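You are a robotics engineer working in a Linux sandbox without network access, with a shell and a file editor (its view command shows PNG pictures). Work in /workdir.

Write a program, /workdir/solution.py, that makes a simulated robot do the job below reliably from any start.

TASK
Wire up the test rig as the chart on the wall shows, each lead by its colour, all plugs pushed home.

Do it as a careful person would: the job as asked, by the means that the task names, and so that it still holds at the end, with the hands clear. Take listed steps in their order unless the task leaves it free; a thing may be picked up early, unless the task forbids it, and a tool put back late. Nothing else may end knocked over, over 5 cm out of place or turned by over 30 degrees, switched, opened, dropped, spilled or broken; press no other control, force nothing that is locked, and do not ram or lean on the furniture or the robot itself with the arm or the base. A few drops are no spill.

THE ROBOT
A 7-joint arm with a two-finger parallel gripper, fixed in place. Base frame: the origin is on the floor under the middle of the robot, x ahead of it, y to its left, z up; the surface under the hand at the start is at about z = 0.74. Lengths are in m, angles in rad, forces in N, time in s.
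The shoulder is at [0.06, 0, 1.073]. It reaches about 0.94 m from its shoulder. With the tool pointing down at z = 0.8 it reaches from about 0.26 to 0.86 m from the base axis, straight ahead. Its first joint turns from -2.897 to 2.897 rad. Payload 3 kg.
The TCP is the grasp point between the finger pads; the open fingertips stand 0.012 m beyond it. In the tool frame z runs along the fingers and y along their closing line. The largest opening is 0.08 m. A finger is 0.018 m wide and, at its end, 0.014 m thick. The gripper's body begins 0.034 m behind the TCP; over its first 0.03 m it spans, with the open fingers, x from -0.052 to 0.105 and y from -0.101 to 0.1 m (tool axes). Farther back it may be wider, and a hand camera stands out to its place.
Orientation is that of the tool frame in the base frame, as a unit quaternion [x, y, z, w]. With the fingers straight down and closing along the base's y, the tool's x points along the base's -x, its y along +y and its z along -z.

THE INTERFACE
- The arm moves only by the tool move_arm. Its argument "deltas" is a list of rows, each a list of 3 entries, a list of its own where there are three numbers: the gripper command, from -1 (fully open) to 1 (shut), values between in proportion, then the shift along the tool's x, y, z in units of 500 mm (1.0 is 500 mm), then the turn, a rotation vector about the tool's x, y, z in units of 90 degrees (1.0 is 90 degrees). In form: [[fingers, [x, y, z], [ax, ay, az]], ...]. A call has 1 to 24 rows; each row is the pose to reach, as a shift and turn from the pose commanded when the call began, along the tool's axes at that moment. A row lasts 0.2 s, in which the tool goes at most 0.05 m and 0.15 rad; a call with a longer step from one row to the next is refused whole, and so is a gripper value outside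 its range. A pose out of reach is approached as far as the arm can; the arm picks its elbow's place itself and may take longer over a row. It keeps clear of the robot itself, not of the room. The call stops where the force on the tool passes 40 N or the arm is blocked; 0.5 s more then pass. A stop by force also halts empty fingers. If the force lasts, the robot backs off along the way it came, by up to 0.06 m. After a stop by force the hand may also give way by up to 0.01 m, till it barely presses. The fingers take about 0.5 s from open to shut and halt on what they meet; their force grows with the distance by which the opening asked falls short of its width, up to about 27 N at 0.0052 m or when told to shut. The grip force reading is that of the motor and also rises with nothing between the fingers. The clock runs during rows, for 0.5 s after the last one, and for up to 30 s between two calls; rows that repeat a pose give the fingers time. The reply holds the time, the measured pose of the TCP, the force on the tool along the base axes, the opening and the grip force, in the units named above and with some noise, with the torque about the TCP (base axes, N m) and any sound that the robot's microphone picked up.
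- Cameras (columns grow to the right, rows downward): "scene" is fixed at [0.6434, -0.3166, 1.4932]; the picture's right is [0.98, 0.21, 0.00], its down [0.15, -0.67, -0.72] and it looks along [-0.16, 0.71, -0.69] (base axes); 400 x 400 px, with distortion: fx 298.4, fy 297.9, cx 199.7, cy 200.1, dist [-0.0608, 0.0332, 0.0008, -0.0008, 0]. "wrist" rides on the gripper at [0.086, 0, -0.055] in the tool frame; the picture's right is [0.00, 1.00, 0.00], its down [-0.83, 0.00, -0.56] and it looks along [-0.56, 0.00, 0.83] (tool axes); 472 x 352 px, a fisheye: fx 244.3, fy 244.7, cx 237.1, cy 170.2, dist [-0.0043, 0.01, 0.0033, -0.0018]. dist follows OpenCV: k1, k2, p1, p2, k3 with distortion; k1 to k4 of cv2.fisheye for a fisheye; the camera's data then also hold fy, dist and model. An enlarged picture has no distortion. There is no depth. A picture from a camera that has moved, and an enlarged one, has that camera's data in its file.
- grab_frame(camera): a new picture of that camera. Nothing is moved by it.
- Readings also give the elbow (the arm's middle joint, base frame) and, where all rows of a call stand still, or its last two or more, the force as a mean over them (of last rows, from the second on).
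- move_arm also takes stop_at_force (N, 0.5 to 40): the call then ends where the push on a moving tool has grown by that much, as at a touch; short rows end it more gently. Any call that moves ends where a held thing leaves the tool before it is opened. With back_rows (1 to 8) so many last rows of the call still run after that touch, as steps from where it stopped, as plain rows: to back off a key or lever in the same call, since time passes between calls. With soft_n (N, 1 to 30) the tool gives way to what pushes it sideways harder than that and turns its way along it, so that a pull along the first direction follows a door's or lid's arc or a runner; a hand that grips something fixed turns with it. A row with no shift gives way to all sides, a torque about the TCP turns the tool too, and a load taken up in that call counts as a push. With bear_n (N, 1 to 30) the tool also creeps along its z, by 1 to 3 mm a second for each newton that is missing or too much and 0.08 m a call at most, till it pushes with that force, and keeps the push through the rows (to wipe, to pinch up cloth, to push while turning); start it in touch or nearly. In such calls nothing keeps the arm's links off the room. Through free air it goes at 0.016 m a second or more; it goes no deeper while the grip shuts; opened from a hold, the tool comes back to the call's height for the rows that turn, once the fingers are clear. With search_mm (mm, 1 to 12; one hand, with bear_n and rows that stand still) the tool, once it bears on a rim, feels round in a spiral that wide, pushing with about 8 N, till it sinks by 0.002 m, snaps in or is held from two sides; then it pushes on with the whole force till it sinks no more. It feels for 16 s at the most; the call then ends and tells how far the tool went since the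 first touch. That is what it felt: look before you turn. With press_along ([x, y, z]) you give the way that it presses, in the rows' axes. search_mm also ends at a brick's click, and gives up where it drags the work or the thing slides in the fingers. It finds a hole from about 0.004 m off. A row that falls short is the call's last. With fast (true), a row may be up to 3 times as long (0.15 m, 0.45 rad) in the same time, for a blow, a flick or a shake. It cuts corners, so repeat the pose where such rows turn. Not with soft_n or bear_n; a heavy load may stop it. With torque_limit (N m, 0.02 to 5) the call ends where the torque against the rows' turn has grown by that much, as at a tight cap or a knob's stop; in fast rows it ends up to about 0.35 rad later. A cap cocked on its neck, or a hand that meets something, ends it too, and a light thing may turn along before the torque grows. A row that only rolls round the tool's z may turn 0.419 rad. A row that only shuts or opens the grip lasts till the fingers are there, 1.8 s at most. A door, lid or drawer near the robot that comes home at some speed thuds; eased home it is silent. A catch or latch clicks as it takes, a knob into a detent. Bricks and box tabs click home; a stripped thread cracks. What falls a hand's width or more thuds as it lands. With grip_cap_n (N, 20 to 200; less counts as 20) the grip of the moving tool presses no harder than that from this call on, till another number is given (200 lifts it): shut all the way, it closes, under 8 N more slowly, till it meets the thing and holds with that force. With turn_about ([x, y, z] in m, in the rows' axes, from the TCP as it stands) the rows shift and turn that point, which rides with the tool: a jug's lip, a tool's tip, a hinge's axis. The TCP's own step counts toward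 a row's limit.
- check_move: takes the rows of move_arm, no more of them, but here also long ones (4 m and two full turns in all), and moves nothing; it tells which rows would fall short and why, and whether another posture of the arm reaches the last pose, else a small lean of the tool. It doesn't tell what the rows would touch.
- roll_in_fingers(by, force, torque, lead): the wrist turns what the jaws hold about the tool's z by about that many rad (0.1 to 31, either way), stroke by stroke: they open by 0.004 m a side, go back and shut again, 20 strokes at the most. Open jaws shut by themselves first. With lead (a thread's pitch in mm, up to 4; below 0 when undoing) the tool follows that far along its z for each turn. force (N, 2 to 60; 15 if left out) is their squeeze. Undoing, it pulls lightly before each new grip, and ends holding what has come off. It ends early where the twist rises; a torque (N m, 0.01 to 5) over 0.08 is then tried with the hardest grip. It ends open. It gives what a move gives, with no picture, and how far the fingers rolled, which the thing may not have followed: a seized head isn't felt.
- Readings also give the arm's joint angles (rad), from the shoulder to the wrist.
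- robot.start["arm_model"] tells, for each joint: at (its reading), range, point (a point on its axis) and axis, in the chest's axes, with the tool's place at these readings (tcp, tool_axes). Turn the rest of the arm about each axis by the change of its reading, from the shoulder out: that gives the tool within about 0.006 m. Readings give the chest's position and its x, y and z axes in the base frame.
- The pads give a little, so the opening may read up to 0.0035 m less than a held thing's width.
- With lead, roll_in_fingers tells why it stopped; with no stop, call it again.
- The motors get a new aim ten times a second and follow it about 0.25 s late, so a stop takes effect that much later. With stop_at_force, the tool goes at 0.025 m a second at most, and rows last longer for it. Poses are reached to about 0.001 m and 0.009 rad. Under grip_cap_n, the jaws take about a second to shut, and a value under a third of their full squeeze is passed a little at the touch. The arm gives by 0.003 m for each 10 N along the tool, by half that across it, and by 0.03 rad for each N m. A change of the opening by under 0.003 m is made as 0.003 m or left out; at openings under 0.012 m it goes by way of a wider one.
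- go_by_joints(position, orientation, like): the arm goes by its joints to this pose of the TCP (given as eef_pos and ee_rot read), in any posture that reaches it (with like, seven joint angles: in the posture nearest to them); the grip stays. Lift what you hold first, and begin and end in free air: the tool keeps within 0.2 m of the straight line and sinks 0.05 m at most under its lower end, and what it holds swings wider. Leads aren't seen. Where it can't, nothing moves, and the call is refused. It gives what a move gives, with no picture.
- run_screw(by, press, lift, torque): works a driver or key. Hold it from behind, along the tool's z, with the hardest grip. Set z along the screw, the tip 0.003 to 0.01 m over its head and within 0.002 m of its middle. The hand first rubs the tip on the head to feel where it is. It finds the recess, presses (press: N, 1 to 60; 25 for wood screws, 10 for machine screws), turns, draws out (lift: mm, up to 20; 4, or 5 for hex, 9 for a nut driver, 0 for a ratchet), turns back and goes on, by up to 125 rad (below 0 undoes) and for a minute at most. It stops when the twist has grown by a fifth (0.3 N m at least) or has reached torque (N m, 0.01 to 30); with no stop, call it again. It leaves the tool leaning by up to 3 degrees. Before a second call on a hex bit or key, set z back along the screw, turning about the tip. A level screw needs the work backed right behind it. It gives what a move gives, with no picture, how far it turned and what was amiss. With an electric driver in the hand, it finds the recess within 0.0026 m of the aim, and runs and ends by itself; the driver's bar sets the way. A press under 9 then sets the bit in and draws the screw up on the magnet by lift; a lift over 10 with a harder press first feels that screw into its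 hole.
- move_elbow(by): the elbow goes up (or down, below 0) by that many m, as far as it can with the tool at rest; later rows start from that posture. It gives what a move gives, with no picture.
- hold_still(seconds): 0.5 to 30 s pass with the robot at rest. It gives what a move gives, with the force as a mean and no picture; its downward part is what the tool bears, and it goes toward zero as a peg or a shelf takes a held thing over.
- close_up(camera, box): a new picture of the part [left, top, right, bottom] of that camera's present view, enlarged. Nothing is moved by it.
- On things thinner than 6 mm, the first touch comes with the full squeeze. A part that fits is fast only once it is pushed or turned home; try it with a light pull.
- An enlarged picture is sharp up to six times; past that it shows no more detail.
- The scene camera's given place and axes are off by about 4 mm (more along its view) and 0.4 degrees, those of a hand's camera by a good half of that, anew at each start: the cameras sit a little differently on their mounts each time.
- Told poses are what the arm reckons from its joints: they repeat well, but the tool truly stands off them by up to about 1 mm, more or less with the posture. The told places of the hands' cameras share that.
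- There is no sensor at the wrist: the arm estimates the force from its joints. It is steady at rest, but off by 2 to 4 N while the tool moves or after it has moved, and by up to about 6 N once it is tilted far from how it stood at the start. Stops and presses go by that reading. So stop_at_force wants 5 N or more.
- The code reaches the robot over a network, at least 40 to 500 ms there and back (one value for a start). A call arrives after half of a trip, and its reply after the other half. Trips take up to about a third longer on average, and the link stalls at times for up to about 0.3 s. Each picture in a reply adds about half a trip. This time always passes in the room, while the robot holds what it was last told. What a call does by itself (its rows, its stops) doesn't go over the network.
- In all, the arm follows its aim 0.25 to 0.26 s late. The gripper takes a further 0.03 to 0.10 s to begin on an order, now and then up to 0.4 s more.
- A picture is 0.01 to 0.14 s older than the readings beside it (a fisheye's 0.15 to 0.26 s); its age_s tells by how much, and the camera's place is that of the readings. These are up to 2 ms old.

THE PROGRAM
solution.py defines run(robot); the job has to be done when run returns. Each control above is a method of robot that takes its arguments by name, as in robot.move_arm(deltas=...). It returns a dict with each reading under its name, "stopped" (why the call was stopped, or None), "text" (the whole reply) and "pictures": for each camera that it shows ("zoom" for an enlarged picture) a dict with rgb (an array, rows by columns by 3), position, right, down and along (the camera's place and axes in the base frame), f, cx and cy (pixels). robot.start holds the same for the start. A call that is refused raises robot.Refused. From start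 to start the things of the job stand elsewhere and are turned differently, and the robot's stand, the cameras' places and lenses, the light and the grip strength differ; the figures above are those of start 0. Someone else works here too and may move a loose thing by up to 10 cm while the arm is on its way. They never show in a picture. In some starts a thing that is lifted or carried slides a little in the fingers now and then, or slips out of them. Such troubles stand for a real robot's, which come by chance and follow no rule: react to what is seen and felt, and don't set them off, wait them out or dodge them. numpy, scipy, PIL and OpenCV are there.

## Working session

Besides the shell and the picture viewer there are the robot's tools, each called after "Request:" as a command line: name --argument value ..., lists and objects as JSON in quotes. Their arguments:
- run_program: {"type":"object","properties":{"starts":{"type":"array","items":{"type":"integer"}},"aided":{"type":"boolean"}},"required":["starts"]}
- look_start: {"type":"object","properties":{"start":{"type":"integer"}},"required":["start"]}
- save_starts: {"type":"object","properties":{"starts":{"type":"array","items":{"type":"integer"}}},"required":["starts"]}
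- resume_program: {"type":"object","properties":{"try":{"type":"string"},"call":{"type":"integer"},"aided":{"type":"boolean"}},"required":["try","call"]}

Start 0 reads:
t: 0.0
eef_pos: [0.2745, 0.3683, 1.0186]
ee_rot: [0.001, 1.0, 0.001, 0.001]
ft_force: [0.0, 0.0, 0.0]
ft_torque: [0.0, 0.0, 0.0]
grip_width: 0.0801
grasp_force: 0.0
joint angles: [1.038, -0.3, 0.003, 2.541, 0.002, 0.899, 1.044]
elbow: [0.052, -0.012, 1.399]
chest position: [0.0001, 0.0001, 1.073]
chest axes: [[1.0, 0.0, 0.0], [0.0, 1.0, 0.0], [0.0, 0.0, 1.0]]
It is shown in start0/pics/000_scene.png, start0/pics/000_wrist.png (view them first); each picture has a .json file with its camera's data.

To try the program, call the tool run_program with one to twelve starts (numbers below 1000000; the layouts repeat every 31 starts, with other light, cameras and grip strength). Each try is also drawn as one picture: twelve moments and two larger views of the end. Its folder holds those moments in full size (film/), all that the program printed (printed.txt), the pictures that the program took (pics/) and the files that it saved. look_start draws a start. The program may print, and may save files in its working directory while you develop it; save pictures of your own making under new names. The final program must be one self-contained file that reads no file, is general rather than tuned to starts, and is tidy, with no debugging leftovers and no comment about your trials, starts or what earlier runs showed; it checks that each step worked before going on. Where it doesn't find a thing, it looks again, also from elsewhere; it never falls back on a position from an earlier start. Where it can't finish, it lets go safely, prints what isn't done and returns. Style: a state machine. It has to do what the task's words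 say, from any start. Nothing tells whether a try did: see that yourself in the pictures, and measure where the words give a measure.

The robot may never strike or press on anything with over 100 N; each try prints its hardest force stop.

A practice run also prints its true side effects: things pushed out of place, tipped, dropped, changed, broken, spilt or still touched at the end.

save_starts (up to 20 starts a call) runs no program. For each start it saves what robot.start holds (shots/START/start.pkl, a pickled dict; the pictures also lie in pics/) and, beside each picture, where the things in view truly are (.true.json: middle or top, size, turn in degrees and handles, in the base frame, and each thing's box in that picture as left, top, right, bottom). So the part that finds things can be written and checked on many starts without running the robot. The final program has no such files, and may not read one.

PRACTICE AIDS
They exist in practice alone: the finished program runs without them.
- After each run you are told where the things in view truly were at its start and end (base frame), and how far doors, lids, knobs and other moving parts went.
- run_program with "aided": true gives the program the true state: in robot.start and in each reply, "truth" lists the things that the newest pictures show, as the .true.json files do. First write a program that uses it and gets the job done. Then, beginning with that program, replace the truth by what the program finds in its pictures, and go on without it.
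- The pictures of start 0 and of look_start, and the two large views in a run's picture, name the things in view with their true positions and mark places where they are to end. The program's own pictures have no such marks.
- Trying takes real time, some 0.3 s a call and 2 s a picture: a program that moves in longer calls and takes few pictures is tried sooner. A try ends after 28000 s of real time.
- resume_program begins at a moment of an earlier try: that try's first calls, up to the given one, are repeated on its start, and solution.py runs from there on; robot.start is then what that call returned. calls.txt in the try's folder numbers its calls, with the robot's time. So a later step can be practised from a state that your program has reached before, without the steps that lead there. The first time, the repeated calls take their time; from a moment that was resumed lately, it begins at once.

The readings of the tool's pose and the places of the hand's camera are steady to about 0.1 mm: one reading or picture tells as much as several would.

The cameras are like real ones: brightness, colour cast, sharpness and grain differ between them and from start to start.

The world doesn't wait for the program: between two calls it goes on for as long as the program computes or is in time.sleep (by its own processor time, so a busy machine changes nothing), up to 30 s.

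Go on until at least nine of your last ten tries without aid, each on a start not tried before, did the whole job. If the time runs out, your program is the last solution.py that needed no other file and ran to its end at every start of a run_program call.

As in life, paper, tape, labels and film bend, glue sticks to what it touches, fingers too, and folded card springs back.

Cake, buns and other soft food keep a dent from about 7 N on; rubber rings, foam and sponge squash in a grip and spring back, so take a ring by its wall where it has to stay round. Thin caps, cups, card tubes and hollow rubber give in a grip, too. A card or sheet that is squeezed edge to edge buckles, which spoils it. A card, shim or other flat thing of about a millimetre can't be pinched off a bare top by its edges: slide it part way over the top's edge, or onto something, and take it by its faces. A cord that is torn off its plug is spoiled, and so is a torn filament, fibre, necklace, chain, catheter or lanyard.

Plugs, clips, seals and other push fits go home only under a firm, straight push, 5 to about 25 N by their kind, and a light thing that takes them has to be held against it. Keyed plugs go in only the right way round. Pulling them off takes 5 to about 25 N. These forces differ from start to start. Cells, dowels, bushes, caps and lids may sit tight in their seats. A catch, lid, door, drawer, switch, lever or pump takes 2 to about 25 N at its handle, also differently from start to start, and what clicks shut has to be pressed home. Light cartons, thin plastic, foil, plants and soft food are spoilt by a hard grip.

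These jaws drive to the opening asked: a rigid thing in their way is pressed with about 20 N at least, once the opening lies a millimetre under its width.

```bash
cd /workdir; ls -laR . | head -50; cat start0/pics/*.json; nproc; free -g; python3 -c "import cv2,numpy,scipy;print(cv2.__version__,numpy.__version__,scipy.__version__)"
```

```text
.:
total 16
drwxr-xr-x  4 agent agent 4096 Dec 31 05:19 .
drwxr-xr-x 22 root  root  4096 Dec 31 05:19 ..
drwxr-xr-x  2 agent agent 4096 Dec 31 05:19 pics
drwxr-xr-x  3 agent agent 4096 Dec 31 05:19 start0

./pics:
total 8
drwxr-xr-x 2 agent agent 4096 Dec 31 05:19 .
drwxr-xr-x 4 agent agent 4096 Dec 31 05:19 ..

./start0:
total 12
drwxr-xr-x 3 agent agent 4096 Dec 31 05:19 .
drwxr-xr-x 4 agent agent 4096 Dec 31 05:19 ..
drwxr-xr-x 2 agent agent 4096 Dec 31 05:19 pics

./start0/pics:
total 540
drwxr-xr-x 2 agent agent   4096 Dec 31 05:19 .
drwxr-xr-x 3 agent agent   4096 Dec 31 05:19 ..
-rw-r--r-- 1 agent agent    276 Jan  1  1970 000_scene.json
-rw-r--r-- 1 agent agent 277541 Jan  1  1970 000_scene.png
-rw-r--r-- 1 agent agent    270 Jan  1  1970 000_wrist.json
-rw-r--r-- 1 agent agent 254627 Jan  1  1970 000_wrist.png
{"position": [0.6434, -0.3166, 1.4932], "right": [0.9768, 0.2142, 0.0], "down": [0.1476, -0.6731, -0.7247], "along": [-0.1552, 0.7079, -0.6891], "f": 298.4, "cx": 199.7, "cy": 200.1, "fy": 297.9, "dist": [-0.0608, 0.0332, 0.0008, -0.0008, 0], "model": "radial", "age_s": 0.04}{"position": [0.1879, 0.3689, 1.0732], "right": [0.0023, 1.0, 0.0012], "down": [0.8262, -0.0026, 0.5634], "along": [0.5634, -0.0003, -0.8262], "f": 244.3, "cx": 237.1, "cy": 170.2, "fy": 244.7, "dist": [-0.0043, 0.01, 0.0033, -0.0018], "model": "fisheye", "age_s": 0.21}2
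               total        used        free      shared  buff/cache   available
Mem:               3           0           3           0           0           3
Swap:              0           0           0
4.12.0 2.3.5 1.16.1
```

View /workdir/start0/pics/000_scene.png

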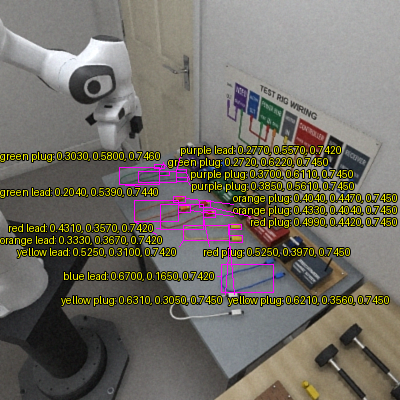

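View /workdir/start0/pics/000_wrist.png

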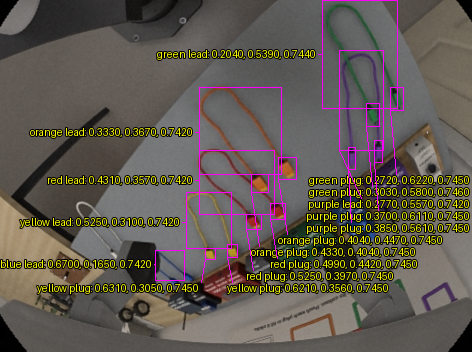

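Request:
save_starts --starts '[0,1,2,3,4,5,6,7,8,9,10,11,12,13,14,15,16,17,18,19]'

```text
shots/0: start.pkl, pics/000_scene.true.json, pics/000_wrist.true.json
shots/1: start.pkl, pics/000_scene.true.json, pics/000_wrist.true.json
shots/2: start.pkl, pics/000_scene.true.json, pics/000_wrist.true.json
shots/3: start.pkl, pics/000_scene.true.json, pics/000_wrist.true.json
shots/4: start.pkl, pics/000_scene.true.json, pics/000_wrist.true.json
shots/5: start.pkl, pics/000_scene.true.json, pics/000_wrist.true.json
shots/6: start.pkl, pics/000_scene.true.json, pics/000_wrist.true.json
shots/7: start.pkl, pics/000_scene.true.json, pics/000_wrist.true.json
shots/8: start.pkl, pics/000_scene.true.json, pics/000_wrist.true.json
shots/9: start.pkl, pics/000_scene.true.json, pics/000_wrist.true.json
shots/10: start.pkl, pics/000_scene.true.json, pics/000_wrist.true.json
shots/11: start.pkl, pics/000_scene.true.json, pics/000_wrist.true.json
shots/12: start.pkl, pics/000_scene.true.json, pics/000_wrist.true.json
shots/13: start.pkl, pics/000_scene.true.json, pics/000_wrist.true.json
shots/14: start.pkl, pics/000_scene.true.json, pics/000_wrist.true.json
shots/15: start.pkl, pics/000_scene.true.json, pics/000_wrist.true.json
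shots/16: start.pkl, pics/000_scene.true.json, pics/000_wrist.true.json
shots/17: start.pkl, pics/000_scene.true.json, pics/000_wrist.true.json
shots/18: start.pkl, pics/000_scene.true.json, pics/000_wrist.true.json
shots/19: start.pkl, pics/000_scene.true.json, pics/000_wrist.true.json
```

```bash
cd /workdir; ls -R shots/0; cat shots/0/pics/*scene*.true.json; python3 -c "
import pickle
d=pickle.load(open('shots/0/start.pkl','rb'))
for k,v in d.items():
    if k!='pictures': print(k,':',v)
for k,v in d['pictures'].items(): print(k,{a:(b if a!='rgb' else b.shape) for a,b in v.items()})
"
```

```text
shots/0:
pics
start.pkl

shots/0/pics:
000_scene.json
000_scene.png
000_scene.true.json
000_wrist.json
000_wrist.png
000_wrist.true.json
{"time_s": 0.0, "things": [{"name": "green lead", "centre": [0.204, 0.539, 0.744], "corners": [[0.161, 0.485, 0.744], [0.284, 0.566, 0.746], [0.253, 0.608, 0.746], [0.143, 0.513, 0.742]], "top_z": 0.746, "box": [119, 167, 159, 184]}, {"name": "green plug", "centre": [0.272, 0.622, 0.745], "size": [0.011, 0.011, 0.034], "yaw": -53.0, "tilt": 90, "foot_top_z": [0.74, 0.751], "box": [154, 164, 164, 168]}, {"name": "green plug", "centre": [0.303, 0.58, 0.746], "size": [0.011, 0.011, 0.034], "yaw": -53.0, "tilt": 90, "foot_top_z": [0.74, 0.751], "box": [159, 171, 169, 175]}, {"name": "purple lead", "centre": [0.277, 0.557, 0.742], "corners": [[0.227, 0.517, 0.742], [0.362, 0.554, 0.745], [0.347, 0.604, 0.745], [0.211, 0.555, 0.742]], "top_z": 0.745, "box": [138, 171, 176, 182]}, {"name": "purple plug", "centre": [0.37, 0.611, 0.745], "size": [0.011, 0.011, 0.034], "yaw": -74.0, "tilt": 90, "foot_top_z": [0.74, 0.751], "box": [176, 169, 186, 172]}, {"name": "purple plug", "centre": [0.385, 0.561, 0.745], "size": [0.011, 0.011, 0.034], "yaw": -74.0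, "tilt": 90, "foot_top_z": [0.74, 0.751], "box": [176, 177, 187, 181]}, {"name": "orange lead", "centre": [0.333, 0.367, 0.742], "corners": [[0.298, 0.314, 0.742], [0.414, 0.391, 0.745], [0.385, 0.434, 0.745], [0.27, 0.344, 0.742]], "top_z": 0.745, "box": [134, 200, 178, 221]}, {"name": "orange plug", "centre": [0.404, 0.447, 0.745], "size": [0.018, 0.011, 0.032], "yaw": -56.0, "tilt": 90, "foot_top_z": [0.74, 0.751], "box": [173, 196, 185, 202]}, {"name": "orange plug", "centre": [0.433, 0.404, 0.745], "size": [0.018, 0.011, 0.032], "yaw": -56.0, "tilt": 90, "foot_top_z": [0.74, 0.751], "box": [178, 205, 190, 212]}, {"name": "red lead", "centre": [0.431, 0.357, 0.742], "corners": [[0.393, 0.304, 0.742], [0.505, 0.386, 0.745], [0.479, 0.431, 0.745], [0.37, 0.331, 0.742]], "top_z": 0.745, "box": [160, 204, 203, 229]}, {"name": "red plug", "centre": [0.499, 0.442, 0.745], "size": [0.018, 0.011, 0.032], "yaw": -60.0, "tilt": 90, "foot_top_z": [0.74, 0.751], "box": [199, 200, 210, 207]}, {"name": "red plug", "centre": [0.525, 0.397, 0.745], "size": [0.018, 0.011, 0.032], "yaw": -60.0, "tilt": 90, "foot_top_z": [0.74, 0.751], "box": [203, 210, 215, 217]}, {"name": "yellow lead", "centre": [0.525, 0.31, 0.742], "corners": [[0.471, 0.275, 0.742], [0.609, 0.3, 0.745], [0.599, 0.351, 0.745], [0.458, 0.314, 0.742]], "top_z": 0.745, "box": [183, 225, 229, 240]}, {"name": "yellow plug", "centre": [0.621, 0.356, 0.745], "size": [0.018, 0.011, 0.032], "yaw": -79.0, "tilt": 90, "foot_top_z": [0.74, 0.751], "box": [228, 224, 241, 229]}, {"name": "yellow plug", "centre": [0.631, 0.305, 0.745], "size": [0.018, 0.011, 0.032], "yaw": -79.0, "tilt": 90, "foot_top_z": [0.74, 0.751], "box": [229, 235, 242, 242]}, {"name": "blue lead", "centre": [0.67, 0.165, 0.742], "corners": [[0.633, 0.117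, 0.742], [0.753, 0.185, 0.745], [0.724, 0.228, 0.745], [0.609, 0.153, 0.742]], "top_z": 0.745, "box": [221, 264, 273, 292]}]}stopped : None
text : t: 0.0
eef_pos: [0.2745, 0.3683, 1.0186]
ee_rot: [0.001, 1.0, 0.001, 0.001]
ft_force: [0.0, 0.0, 0.0]
ft_torque: [0.0, 0.0, 0.0]
grip_width: 0.0801
grasp_force: 0.0
joint angles: [1.038, -0.3, 0.003, 2.541, 0.002, 0.899, 1.044]
elbow: [0.052, -0.012, 1.399]
chest position: [0.0001, 0.0001, 1.073]
chest axes: [[1.0, 0.0, 0.0], [0.0, 1.0, 0.0], [0.0, 0.0, 1.0]]
t : 0.0
eef_pos : [0.2745, 0.3683, 1.0186]
ee_rot : [0.001, 1.0, 0.001, 0.001]
ft_force : [0.0, 0.0, 0.0]
ft_torque : [0.0, 0.0, 0.0]
grip_width : 0.0801
grasp_force : 0.0
joint angles : [1.038, -0.3, 0.003, 2.541, 0.002, 0.899, 1.044]
elbow : [0.052, -0.012, 1.399]
chest position : [0.0001, 0.0001, 1.073]
chest axes : [[1.0, 0.0, 0.0], [0.0, 1.0, 0.0], [0.0, 0.0, 1.0]]
arm_model : {'at': [1.03917, -0.29967, 0.00384, 2.54068, 0.00122, 0.89832, 1.04318], 'range': [[-2.86234, 2.86234], [-1.72788, 1.72788], [-2.86234, 2.86234], [0.10472, 3.03687], [-2.86234, 2.86234], [-0.57596, 3.12414], [-3.64774, 2.07694]], 'point': [[0.06, 0.0, 0.0], [0.06, 0.0, 0.0], [0.0127, -0.0804, 0.3019], [0.0524, -0.0123, 0.3263], [0.23, 0.2918, 0.1524], [0.23, 0.2918, 0.1524], [0.2745, 0.368, 0.0456]], 'axis': [[0.0, 0.0, 1.0], [-0.8619, 0.507, 0.0], [-0.1497, -0.2545, 0.9554], [-0.8638, 0.5038, -0.0011], [0.3954, 0.6766, -0.6212], [-0.8635, 0.5044, -0.0002], [0.0013, 0.0017, -1.0]], 'slides': [False, False, False, False, False, False, False], 'tcp': [0.2746, 0.3682, -0.0544], 'tool_axes': [[-1.0, 0.001, -0.0013], [0.001, 1.0, 0.0017], [0.0013, 0.0017, -1.0]]}
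scene {'position': array([ 0.6434, -0.3166,  1.4932]), 'right': array([0.9768, 0.2142, 0.    ]), 'down': array([ 0.1476, -0.6731, -0.7247]), 'along': array([-0.1552,  0.7079, -0.6891]), 'f': 298.4, 'cx': 199.7, 'cy': 200.1, 'fy': 297.9, 'dist': array([-0.0608,  0.0332,  0.0008, -0.0008,  0.    ]), 'model': 'radial', 'age_s': 0.04, 'rgb': (400, 400, 3)}
wrist {'position': array([0.1879, 0.3689, 1.0732]), 'right': array([0.0023, 1.    , 0.0012]), 'down': array([ 0.8262, -0.0026,  0.5634]), 'along': array([ 5.634e-01, -3.000e-04, -8.262e-01]), 'f': 244.3, 'cx': 237.1, 'cy': 170.2, 'fy': 244.7, 'dist': array([-0.0043,  0.01  ,  0.0033, -0.0018]), 'model': 'fisheye', 'age_s': 0.21, 'rgb': (352, 472, 3)}
```

Request:
save_starts --starts '[20,21,22,23,24,25,26,27,28,29,30]'

```text
shots/20: start.pkl, pics/000_scene.true.json, pics/000_wrist.true.json
shots/21: start.pkl, pics/000_scene.true.json, pics/000_wrist.true.json
shots/22: start.pkl, pics/000_scene.true.json, pics/000_wrist.true.json
shots/23: start.pkl, pics/000_scene.true.json, pics/000_wrist.true.json
shots/24: start.pkl, pics/000_scene.true.json, pics/000_wrist.true.json
shots/25: start.pkl, pics/000_scene.true.json, pics/000_wrist.true.json
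shots/26: start.pkl, pics/000_scene.true.json, pics/000_wrist.true.json
shots/27: start.pkl, pics/000_scene.true.json, pics/000_wrist.true.json
shots/28: start.pkl, pics/000_scene.true.json, pics/000_wrist.true.json
shots/29: start.pkl, pics/000_scene.true.json, pics/000_wrist.true.json
shots/30: start.pkl, pics/000_scene.true.json, pics/000_wrist.true.json
```

```bash
cd /workdir; mkdir -p v; cat > mont.py <<'E'
import cv2,numpy as np,sys
def mont(ims,cols,out,scale=1):
    ims=[cv2.imread(i) if isinstance(i,str) else i for i in ims]
    if scale!=1: ims=[cv2.resize(i,None,fx=scale,fy=scale,interpolation=cv2.INTER_CUBIC if scale>1 else cv2.INTER_AREA) for i in ims]
    h=max(i.shape[0] for i in ims);w=max(i.shape[1] for i in ims)
    rows=(len(ims)+cols-1)//cols
    M=np.zeros((rows*h,cols*w,3),np.uint8)
    for k,i in enumerate(ims):
        if i.ndim==2: i=np.dstack([i]*3)
        M[k//cols*h:k//cols*h+i.shape[0],k%cols*w:k%cols*w+i.shape[1]]=i
    cv2.imwrite(out,M)
if __name__=='__main__':
    mont(sys.argv[4:],int(sys.argv[2]),sys.argv[1],float(sys.argv[3]))
E
python3 mont.py v/a.png 4 1 $(for i in 0 1 2 3 4 5 6 7 8 9 10 11; do echo shots/$i/pics/000_scene.png; done)
python3 mont.py v/b.png 4 1 $(for i in 0 1 2 3 4 5 6 7 8 9 10 11; do echo shots/$i/pics/000_wrist.png; done)
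python3 - <<'E'
import json,pickle
for s in range(31):
    d=pickle.load(open(f'shots/{s}/start.pkl','rb'))
    print(s,d['eef_pos'],d['ee_rot'],d['pictures']['scene']['position'],d['pictures']['scene']['rgb'].shape,d['pictures']['wrist']['rgb'].shape, d['chest position'])
    seen={}
    for c in('scene','wrist'):
        for t in json.load(open(f'shots/{s}/pics/000_{c}.true.json'))['things']:
            seen[(t['name'],tuple(t['centre']))]=t
    print('    ',[(t['name'],t.get('size')) for t in {t['name']:t for t in seen.values()}.values() if 'lead' not in t['name']])
E
```

```text
0 [0.2745, 0.3683, 1.0186] [0.001, 1.0, 0.001, 0.001] [ 0.6434 -0.3166  1.4932] (400, 400, 3) (352, 472, 3) [0.0001, 0.0001, 1.073]
     [('green plug', [0.011, 0.011, 0.034]), ('purple plug', [0.011, 0.011, 0.034]), ('orange plug', [0.018, 0.011, 0.032]), ('red plug', [0.018, 0.011, 0.032]), ('yellow plug', [0.018, 0.011, 0.032])]
1 [0.2716, 0.3416, 1.0258] [0.0, 1.0, 0.0, 0.0] [-0.3099  0.6977  1.4367] (400, 400, 3) (352, 472, 3) [-0.0001, -0.0001, 1.073]
     [('green plug', [0.011, 0.011, 0.034]), ('purple plug', [0.011, 0.011, 0.034]), ('orange plug', [0.018, 0.011, 0.032]), ('red plug', [0.018, 0.011, 0.032]), ('yellow plug', [0.018, 0.011, 0.032])]
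2 [0.4436, 0.1782, 1.0435] [0.0, 1.0, -0.003, 0.001] [-0.036   0.4409  1.6503] (400, 400, 3) (352, 472, 3) [-0.0001, -0.0002, 1.073]
     [('green plug', [0.011, 0.011, 0.034]), ('purple plug', [0.011, 0.011, 0.034]), ('orange plug', [0.018, 0.011, 0.032]), ('red plug', [0.018, 0.011, 0.032]), ('yellow plug', [0.018, 0.011, 0.032])]
3 [0.3865, 0.4047, 1.0281] [0.0, 1.0, 0.0, 0.0] [ 0.7454 -0.227   1.5713] (400, 400, 3) (352, 472, 3) [0.0001, -0.0001, 1.0732]
     [('green plug', [0.011, 0.011, 0.034]), ('purple plug', [0.011, 0.011, 0.034]), ('orange plug', [0.018, 0.011, 0.032]), ('red plug', [0.018, 0.011, 0.032]), ('yellow plug', [0.018, 0.011, 0.032])]
4 [0.3951, 0.2819, 1.0926] [0.0, 1.0, 0.0, -0.001] [-0.1337  0.6372  1.5868] (400, 400, 3) (352, 472, 3) [0.0002, -0.0001, 1.073]
     [('green plug', [0.011, 0.011, 0.034]), ('purple plug', [0.011, 0.011, 0.034]), ('orange plug', [0.018, 0.011, 0.032]), ('red plug', [0.018, 0.011, 0.032]), ('yellow plug', [0.018, 0.011, 0.032])]
5 [0.3711, 0.3122, 1.0104] [0.0, 1.0, 0.0, 0.0] [ 1.0788 -0.5574  1.6146] (400, 400, 3) (352, 472, 3) [0.0002, -0.0, 1.073]
     [('green plug', [0.011, 0.011, 0.034]), ('purple plug', [0.011, 0.011, 0.034]), ('orange plug', [0.018, 0.011, 0.032]), ('red plug', [0.018, 0.011, 0.032]), ('yellow plug', [0.018, 0.011, 0.032])]
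6 [0.1111, 0.3772, 1.0116] [0.0, 1.0, 0.0, 0.0] [ 0.6487 -0.3118  1.5305] (400, 400, 3) (352, 472, 3) [-0.0002, 0.0001, 1.0731]
     [('green plug', [0.011, 0.011, 0.034]), ('purple plug', [0.011, 0.011, 0.034]), ('orange plug', [0.018, 0.011, 0.032]), ('red plug', [0.018, 0.011, 0.032]), ('yellow plug', [0.018, 0.011, 0.032])]
7 [0.4852, -0.0205, 1.0702] [0.0, 1.0, 0.0, 0.0] [-0.2819  0.3612  1.9053] (400, 400, 3) (352, 472, 3) [-0.0001, 0.0001, 1.0727]
     [('green plug', [0.011, 0.011, 0.034]), ('purple plug', [0.011, 0.011, 0.034]), ('orange plug', [0.018, 0.011, 0.032]), ('red plug', [0.018, 0.011, 0.032]), ('yellow plug', [0.018, 0.011, 0.032])]
8 [0.0657, 0.3878, 1.0268] [0.0, 1.0, 0.0, 0.0] [ 0.6909 -0.3266  1.3717] (400, 400, 3) (352, 472, 3) [-0.0001, -0.0, 1.0732]
     [('green plug', [0.011, 0.011, 0.034]), ('purple plug', [0.011, 0.011, 0.034]), ('orange plug', [0.018, 0.011, 0.032]), ('red plug', [0.018, 0.011, 0.032]), ('yellow plug', [0.018, 0.011, 0.032])]
9 [0.3644, 0.1644, 1.0839] [0.002, 1.0, 0.001, 0.0] [-0.2737  0.6045  1.9488] (400, 400, 3) (352, 472, 3) [0.0, 0.0001, 1.0728]
     [('green plug', [0.011, 0.011, 0.034]), ('purple plug', [0.011, 0.011, 0.034]), ('orange plug', [0.018, 0.011, 0.032]), ('red plug', [0.018, 0.011, 0.032]), ('yellow plug', [0.018, 0.011, 0.032])]
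10 [0.436, 0.0324, 1.043] [0.0, 1.0, 0.0, 0.0] [ 0.799  -0.1459  1.553 ] (400, 400, 3) (352, 472, 3) [-0.0, 0.0001, 1.0731]
     [('green plug', [0.011, 0.011, 0.034]), ('purple plug', [0.011, 0.011, 0.034]), ('orange plug', [0.018, 0.011, 0.032]), ('red plug', [0.018, 0.011, 0.032]), ('yellow plug', [0.018, 0.011, 0.032])]
11 [0.2414, 0.4116, 1.0399] [0.0, 1.0, 0.0, 0.0] [ 0.7245 -0.5336  1.5825] (400, 400, 3) (352, 472, 3) [-0.0, -0.0, 1.0729]
     [('green plug', [0.011, 0.011, 0.034]), ('purple plug', [0.011, 0.011, 0.034]), ('orange plug', [0.018, 0.011, 0.032]), ('red plug', [0.018, 0.011, 0.032]), ('yellow plug', [0.018, 0.011, 0.032])]
12 [0.0547, 0.4145, 1.0976] [0.0, 1.0, 0.0, 0.0] [-0.093   0.6015  1.6179] (400, 400, 3) (352, 472, 3) [-0.0, -0.0, 1.073]
     [('green plug', [0.011, 0.011, 0.034]), ('purple plug', [0.011, 0.011, 0.034]), ('orange plug', [0.018, 0.011, 0.032]), ('red plug', [0.018, 0.011, 0.032]), ('yellow plug', [0.018, 0.011, 0.032])]
13 [0.03, 0.4707, 1.0054] [0.0, 1.0, 0.001, 0.0] [ 0.7546 -0.1405  1.4903] (400, 400, 3) (352, 472, 3) [0.0001, 0.0, 1.0732]
     [('green plug', [0.011, 0.011, 0.034]), ('purple plug', [0.011, 0.011, 0.034]), ('orange plug', [0.018, 0.011, 0.032]), ('red plug', [0.018, 0.011, 0.032]), ('yellow plug', [0.018, 0.011, 0.032])]
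14 [0.5457, -0.084, 1.0372] [0.0, 1.0, 0.0, 0.0] [0.3517 0.49   1.4786] (400, 400, 3) (352, 472, 3) [-0.0, -0.0, 1.0729]
     [('green plug', [0.011, 0.011, 0.034]), ('purple plug', [0.011, 0.011, 0.034]), ('orange plug', [0.018, 0.011, 0.032]), ('red plug', [0.018, 0.011, 0.032]), ('yellow plug', [0.018, 0.011, 0.032])]
15 [0.3212, 0.4275, 1.0196] [0.001, 1.0, 0.0, -0.001] [ 0.7583 -0.1473  1.5779] (400, 400, 3) (352, 472, 3) [-0.0, -0.0001, 1.0729]
     [('green plug', [0.011, 0.011, 0.034]), ('purple plug', [0.011, 0.011, 0.034]), ('orange plug', [0.018, 0.011, 0.032]), ('red plug', [0.018, 0.011, 0.032]), ('yellow plug', [0.018, 0.011, 0.032])]
16 [0.1731, 0.4025, 1.0694] [0.0, 1.0, 0.0, 0.0] [-0.0569  0.6515  1.4959] (400, 400, 3) (352, 472, 3) [-0.0001, 0.0001, 1.0729]
     [('green plug', [0.011, 0.011, 0.034]), ('purple plug', [0.011, 0.011, 0.034]), ('orange plug', [0.018, 0.011, 0.032]), ('red plug', [0.018, 0.011, 0.032]), ('yellow plug', [0.018, 0.011, 0.032])]
17 [0.1835, 0.4614, 1.0873] [-0.001, 1.0, 0.0, 0.0] [ 0.7113 -0.1572  1.6142] (400, 400, 3) (352, 472, 3) [-0.0, 0.0001, 1.073]
     [('green plug', [0.011, 0.011, 0.034]), ('purple plug', [0.011, 0.011, 0.034]), ('orange plug', [0.018, 0.011, 0.032]), ('red plug', [0.018, 0.011, 0.032]), ('yellow plug', [0.018, 0.011, 0.032])]
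18 [0.3199, 0.3647, 1.113] [0.0, 1.0, 0.0, 0.0] [-0.1224  0.8083  1.3999] (400, 400, 3) (352, 472, 3) [-0.0001, -0.0001, 1.0729]
     [('green plug', [0.011, 0.011, 0.034]), ('purple plug', [0.011, 0.011, 0.034]), ('orange plug', [0.018, 0.011, 0.032]), ('red plug', [0.018, 0.011, 0.032]), ('yellow plug', [0.018, 0.011, 0.032])]
19 [0.3081, 0.4002, 1.1148] [0.0, 1.0, 0.001, 0.0] [ 0.4872 -0.4104  1.4092] (400, 400, 3) (352, 472, 3) [-0.0002, -0.0002, 1.073]
     [('green plug', [0.011, 0.011, 0.034]), ('purple plug', [0.011, 0.011, 0.034]), ('orange plug', [0.018, 0.011, 0.032]), ('red plug', [0.018, 0.011, 0.032]), ('yellow plug', [0.018, 0.011, 0.032])]
20 [0.1303, 0.516, 1.079] [-0.001, 1.0, 0.001, 0.0] [ 0.8022 -0.3142  1.3919] (400, 400, 3) (352, 472, 3) [0.0, 0.0002, 1.073]
     [('green plug', [0.011, 0.011, 0.034]), ('purple plug', [0.011, 0.011, 0.034]), ('orange plug', [0.018, 0.011, 0.032]), ('red plug', [0.018, 0.011, 0.032]), ('yellow plug', [0.018, 0.011, 0.032])]
21 [0.3181, 0.4153, 1.0775] [0.0, 1.0, 0.0, 0.001] [ 0.9391 -0.2107  1.4718] (400, 400, 3) (352, 472, 3) [-0.0001, -0.0001, 1.0733]
     [('green plug', [0.011, 0.011, 0.034]), ('purple plug', [0.011, 0.011, 0.034]), ('orange plug', [0.018, 0.011, 0.032]), ('red plug', [0.018, 0.011, 0.032]), ('yellow plug', [0.018, 0.011, 0.032])]
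22 [0.4346, 0.0323, 1.0893] [-0.001, 1.0, 0.0, 0.001] [ 0.8848 -0.4312  1.8834] (400, 400, 3) (352, 472, 3) [-0.0001, 0.0001, 1.073]
     [('green plug', [0.011, 0.011, 0.034]), ('purple plug', [0.011, 0.011, 0.034]), ('orange plug', [0.018, 0.011, 0.032]), ('red plug', [0.018, 0.011, 0.032]), ('yellow plug', [0.018, 0.011, 0.032])]
23 [0.4524, -0.0035, 1.0862] [0.0, 1.0, 0.0, 0.0] [-0.3715  0.4912  1.3956] (400, 400, 3) (352, 472, 3) [-0.0, 0.0, 1.0729]
     [('green plug', [0.011, 0.011, 0.034]), ('purple plug', [0.011, 0.011, 0.034]), ('orange plug', [0.018, 0.011, 0.032]), ('red plug', [0.018, 0.011, 0.032]), ('yellow plug', [0.018, 0.011, 0.032])]
24 [0.3073, 0.4317, 1.0519] [0.0, 1.0, 0.0, 0.0] [ 0.6748 -0.4096  1.3797] (400, 400, 3) (352, 472, 3) [-0.0001, 0.0001, 1.0732]
     [('green plug', [0.011, 0.011, 0.034]), ('purple plug', [0.011, 0.011, 0.034]), ('orange plug', [0.018, 0.011, 0.032]), ('red plug', [0.018, 0.011, 0.032]), ('yellow plug', [0.018, 0.011, 0.032])]
25 [0.4022, 0.2711, 1.0378] [0.0, 1.0, 0.0, 0.0] [ 0.6646 -0.1043  1.613 ] (400, 400, 3) (352, 472, 3) [0.0, -0.0, 1.0732]
     [('green plug', [0.011, 0.011, 0.034]), ('purple plug', [0.011, 0.011, 0.034]), ('orange plug', [0.018, 0.011, 0.032]), ('red plug', [0.018, 0.011, 0.032]), ('yellow plug', [0.018, 0.011, 0.032])]
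26 [0.1012, 0.4783, 1.0616] [0.0, 1.0, 0.001, 0.0] [ 0.933  -0.2327  1.4598] (400, 400, 3) (352, 472, 3) [-0.0, 0.0, 1.0729]
     [('green plug', [0.011, 0.011, 0.034]), ('purple plug', [0.011, 0.011, 0.034]), ('orange plug', [0.018, 0.011, 0.032]), ('red plug', [0.018, 0.011, 0.032]), ('yellow plug', [0.018, 0.011, 0.032])]
27 [0.3901, -0.043, 1.0427] [0.0, 1.0, 0.0, 0.0] [ 0.6588 -0.3918  1.5229] (400, 400, 3) (352, 472, 3) [-0.0, -0.0002, 1.0731]
     [('green plug', [0.011, 0.011, 0.034]), ('purple plug', [0.011, 0.011, 0.034]), ('orange plug', [0.018, 0.011, 0.032]), ('red plug', [0.018, 0.011, 0.032]), ('yellow plug', [0.018, 0.011, 0.032])]
28 [0.389, 0.1118, 1.0651] [0.0, 1.0, 0.0, 0.0] [-0.3653  0.4124  1.3578] (400, 400, 3) (352, 472, 3) [-0.0001, -0.0, 1.0731]
     [('green plug', [0.011, 0.011, 0.034]), ('purple plug', [0.011, 0.011, 0.034]), ('orange plug', [0.018, 0.011, 0.032]), ('red plug', [0.018, 0.011, 0.032]), ('yellow plug', [0.018, 0.011, 0.032])]
29 [0.3899, -0.2884, 1.0382] [-0.001, 1.0, 0.001, 0.0] [ 0.4335 -0.7263  1.5042] (400, 400, 3) (352, 472, 3) [-0.0, -0.0, 1.073]
     [('green plug', [0.011, 0.011, 0.034]), ('purple plug', [0.011, 0.011, 0.034]), ('orange plug', [0.018, 0.011, 0.032]), ('red plug', [0.018, 0.011, 0.032]), ('yellow plug', [0.018, 0.011, 0.032])]
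30 [0.4382, 0.1106, 1.0222] [0.0, 1.0, 0.0, 0.0] [ 0.7718 -0.2121  1.5341] (400, 400, 3) (352, 472, 3) [-0.0, -0.0001, 1.073]
     [('green plug', [0.011, 0.011, 0.034]), ('purple plug', [0.011, 0.011, 0.034]), ('orange plug', [0.018, 0.011, 0.032]), ('red plug', [0.018, 0.011, 0.032]), ('yellow plug', [0.018, 0.011, 0.032])]
```

View /workdir/v/a.png

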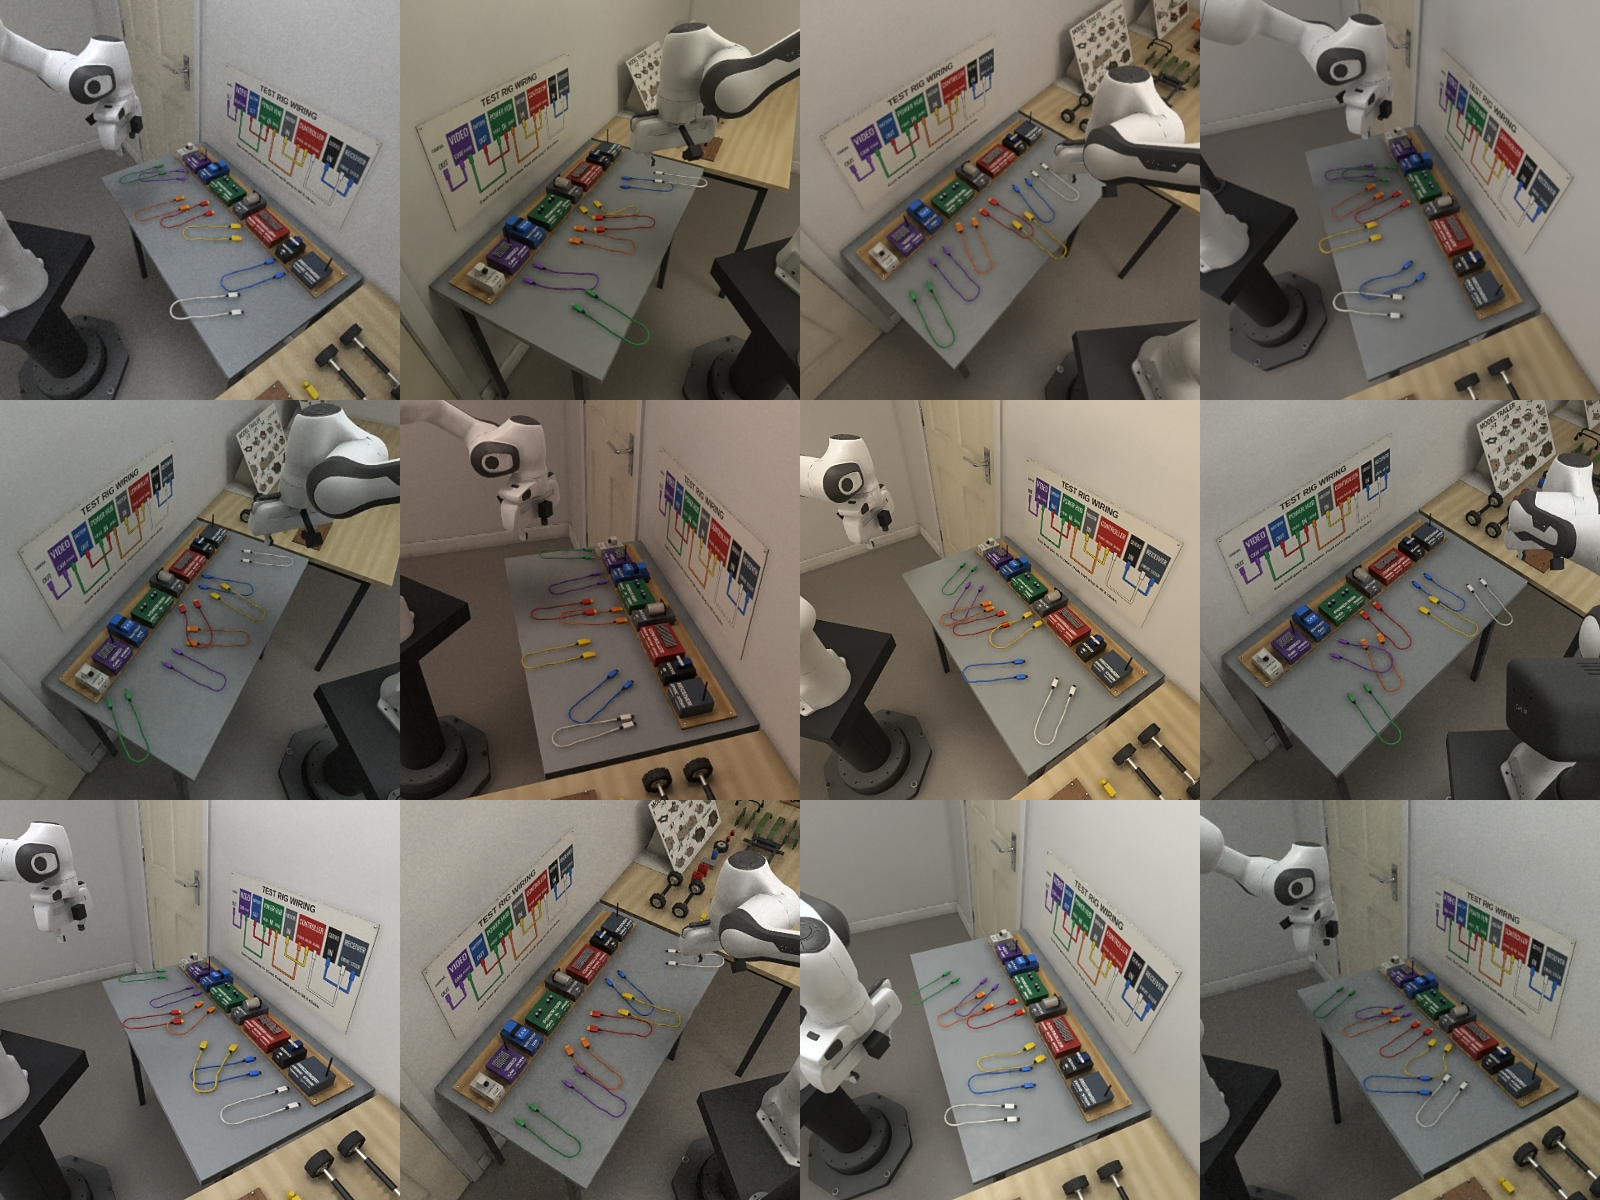

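View /workdir/v/b.png

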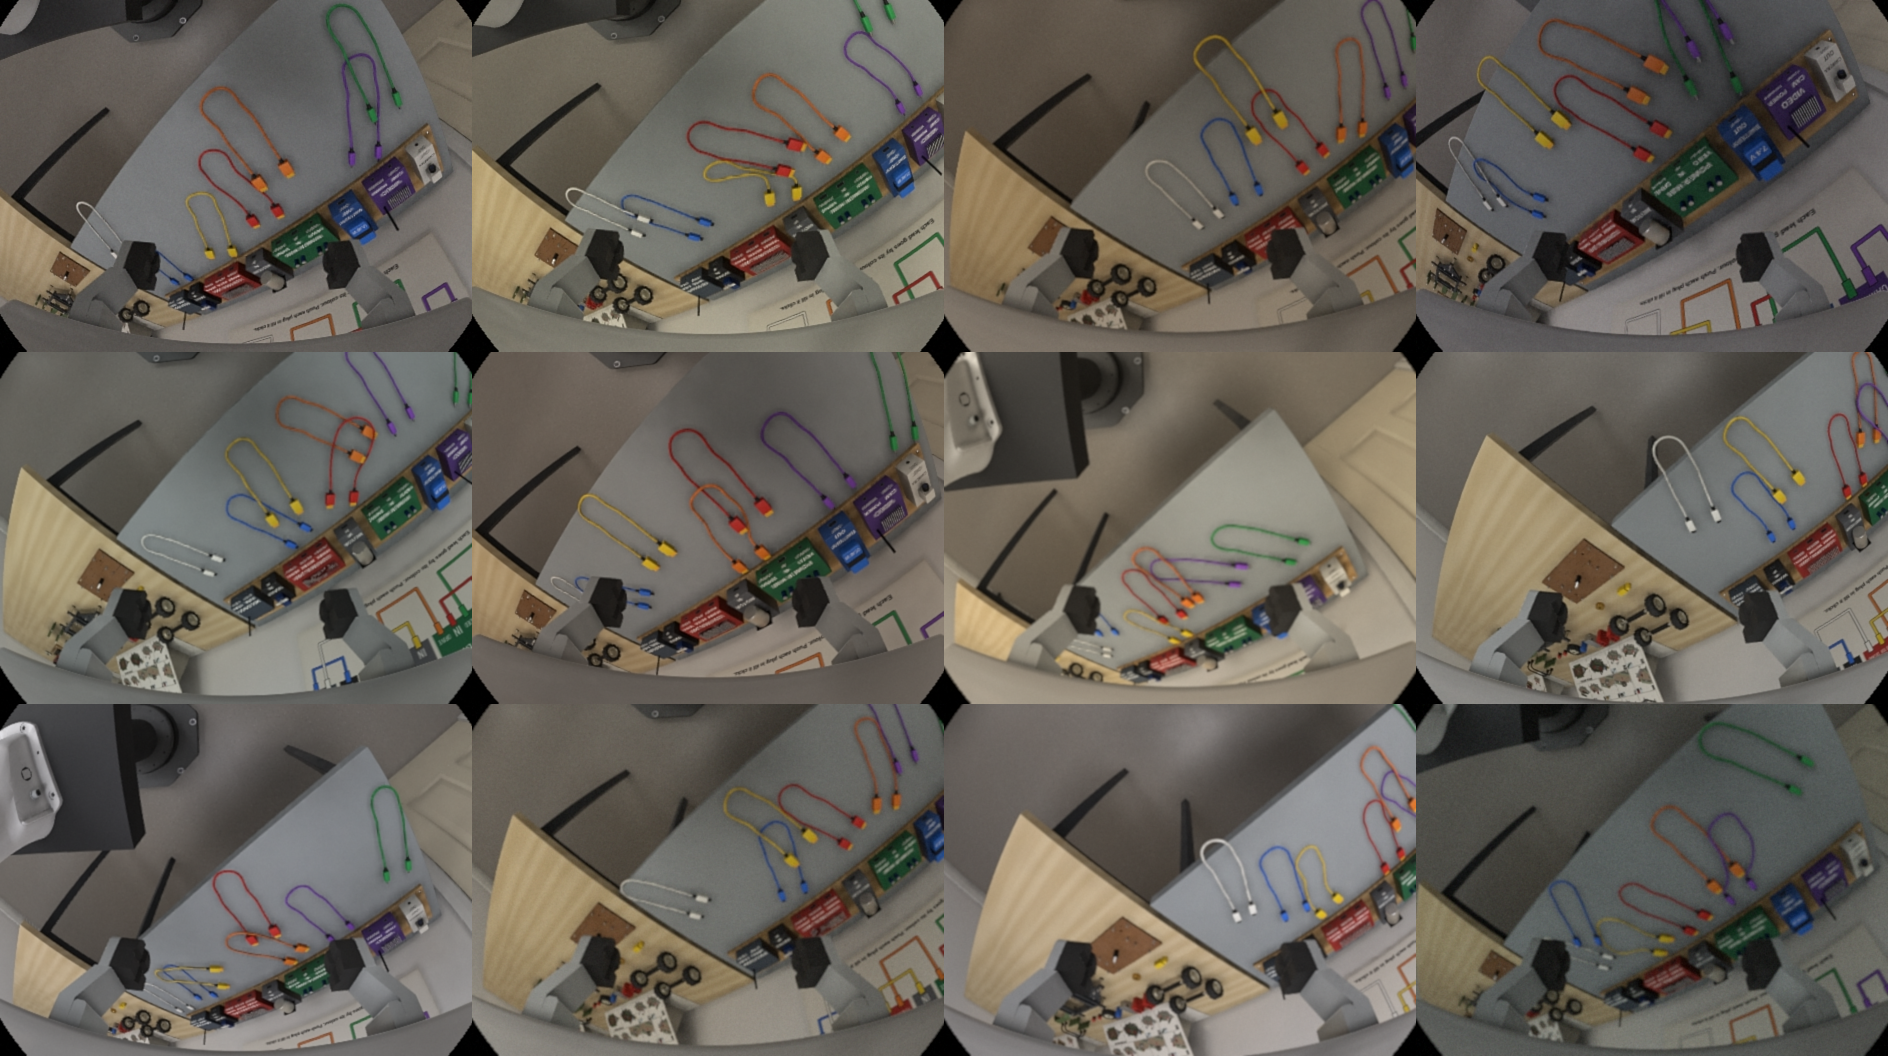

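```bash
cd /workdir; cat > solution.py <<'E'
import numpy as np, pickle
def run(robot):
    print(robot.start.get('truth'))
    for box in ([215,55,395,235],[170,130,240,200],[205,165,275,235],[240,195,310,265],[280,230,350,300],[165,185,235,255]):
        r=robot.close_up(camera='scene',box=box)
        print(r['text'], {k:(v if k!='rgb' else v.shape) for k,v in r['pictures']['zoom'].items()})
        print(r.get('truth'))
    r=robot.close_up(camera='wrist',box=[230,150,310,230])
    print(r['text'], {k:(v if k!='rgb' else v.shape) for k,v in r['pictures']['zoom'].items()})
    print(dir(robot))
E
```

```text
(no output)
```

Request:
run_program --starts '[0]' --aided true

```text
start 0: the program ran to its end; ended at 1 s after 7 calls; force stops 0; side effects: none; picture: runs/003_start0/film.png
truly, at the start (base frame, m): green lead middle [0.204, 0.539, 0.744]; green plug middle [0.272, 0.622, 0.745], turned -53.0 degrees; green plug middle [0.303, 0.58, 0.746], turned -53.0 degrees; purple lead middle [0.277, 0.557, 0.742]; purple plug middle [0.37, 0.611, 0.745], turned -74.0 degrees; purple plug middle [0.385, 0.561, 0.745], turned -74.0 degrees; orange lead middle [0.333, 0.367, 0.742]; orange plug middle [0.404, 0.447, 0.745], turned -56.0 degrees; orange plug middle [0.433, 0.404, 0.745], turned -56.0 degrees; red lead middle [0.431, 0.357, 0.742]; red plug middle [0.499, 0.442, 0.745], turned -60.0 degrees; red plug middle [0.525, 0.397, 0.745], turned -60.0 degrees; yellow lead middle [0.525, 0.31, 0.742]; yellow plug middle [0.621, 0.356, 0.745], turned -79.0 degrees; yellow plug middle [0.631, 0.305, 0.745], turned -79.0 degrees; blue lead middle [0.67, 0.165, 0.742]
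truly, at the end (base frame, m): green lead middle [0.204, 0.539, 0.744]; green plug middle [0.272, 0.622, 0.745], turned -53.0 degrees; green plug middle [0.303, 0.58, 0.746], turned -53.0 degrees; purple lead middle [0.277, 0.557, 0.742]; purple plug middle [0.37, 0.611, 0.745], turned -74.0 degrees; purple plug middle [0.385, 0.561, 0.745], turned -74.0 degrees; orange lead middle [0.333, 0.367, 0.742]; orange plug middle [0.404, 0.447, 0.745], turned -56.0 degrees; orange plug middle [0.433, 0.404, 0.745], turned -56.0 degrees; red lead middle [0.431, 0.357, 0.742]; red plug middle [0.499, 0.442, 0.745], turned -60.0 degrees; red plug middle [0.525, 0.397, 0.745], turned -60.0 degrees; yellow lead middle [0.525, 0.31, 0.742]; yellow plug middle [0.621, 0.356, 0.745], turned -79.0 degrees; yellow plug middle [0.631, 0.305, 0.745], turned -79.0 degrees; blue lead middle [0.67, 0.165, 0.742]
{'name': 'purple plug', 'centre': [0.385, 0.561, 0.745], 'size': [0.011, 0.011, 0.034], 'yaw': -74.0, 'tilt': 90, 'foot_top_z': [0.74, 0.751]}, {'name': 'orange lead', 'centre': [0.333, 0.367, 0.742], 'corners': [[0.298, 0.314, 0.742], [0.414, 0.391, 0.745], [0.385, 0.434, 0.745], [0.27, 0.344, 0.742]], 'top_z': 0.745}, {'name': 'orange plug', 'centre': [0.404, 0.447, 0.745], 'size': [0.018, 0.011, 0.032], 'yaw': -56.0, 'tilt': 90, 'foot_top_z': [0.74, 0.751]}, {'name': 'orange plug', 'centre': [0.433, 0.404, 0.745], 'size': [0.018, 0.011, 0.032], 'yaw': -56.0, 'tilt': 90, 'foot_top_z': [0.74, 0.751]}, {'name': 'red lead', 'centre': [0.431, 0.357, 0.742], 'corners': [[0.393, 0.304, 0.742], [0.505, 0.386, 0.745], [0.479, 0.431, 0.745], [0.37, 0.331, 0.742]], 'top_z': 0.745}, {'name': 'red plug', 'centre': [0.499, 0.442, 0.745], 'size': [0.018, 0.011, 0.032], 'yaw': -60.0, 'tilt': 90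, 'foot_top_z': [0.74, 0.751]}, {'name': 'red plug', 'centre': [0.525, 0.397, 0.745], 'size': [0.018, 0.011, 0.032], 'yaw': -60.0, 'tilt': 90, 'foot_top_z': [0.74, 0.751]}, {'name': 'yellow lead', 'centre': [0.525, 0.31, 0.742], 'corners': [[0.471, 0.275, 0.742], [0.609, 0.3, 0.745], [0.599, 0.351, 0.745], [0.458, 0.314, 0.742]], 'top_z': 0.745}, {'name': 'yellow plug', 'centre': [0.621, 0.356, 0.745], 'size': [0.018, 0.011, 0.032], 'yaw': -79.0, 'tilt': 90, 'foot_top_z': [0.74, 0.751]}, {'name': 'yellow plug', 'centre': [0.631, 0.305, 0.745], 'size': [0.018, 0.011, 0.032], 'yaw': -79.0, 'tilt': 90, 'foot_top_z': [0.74, 0.751]}, {'name': 'blue lead', 'centre': [0.67, 0.165, 0.742], 'corners': [[0.633, 0.117, 0.742], [0.753, 0.185, 0.745], [0.724, 0.228, 0.745], [0.609, 0.153, 0.742]], 'top_z': 0.745}]
5.62 times; it has an f, cx and cy of its own {'position': array([0.1879, 0.369 , 1.0733]), 'right': array([0.0023, 1.    , 0.0014]), 'down': array([ 0.8261, -0.0027,  0.5635]), 'along': array([ 5.635e-01, -2.000e-04, -8.261e-01]), 'f': 1372.2, 'cx': 40.6, 'cy': 117.8, 'age_s': 0.211, 'rgb': (472, 472, 3)}
['Refused', '__class__', '__copy__', '__deepcopy__', '__delattr__', '__dict__', '__dir__', '__doc__', '__eq__', '__firstlineno__', '__format__', '__ge__', '__getattr__', '__getattribute__', '__getstate__', '__gt__', '__hash__', '__init__', '__init_subclass__', '__le__', '__lt__', '__module__', '__ne__', '__new__', '__reduce__', '__reduce_ex__', '__repr__', '__setattr__', '__sizeof__', '__static_attributes__', '__str__', '__subclasshook__', '__weakref__', '_answer', '_n', 'start']
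```

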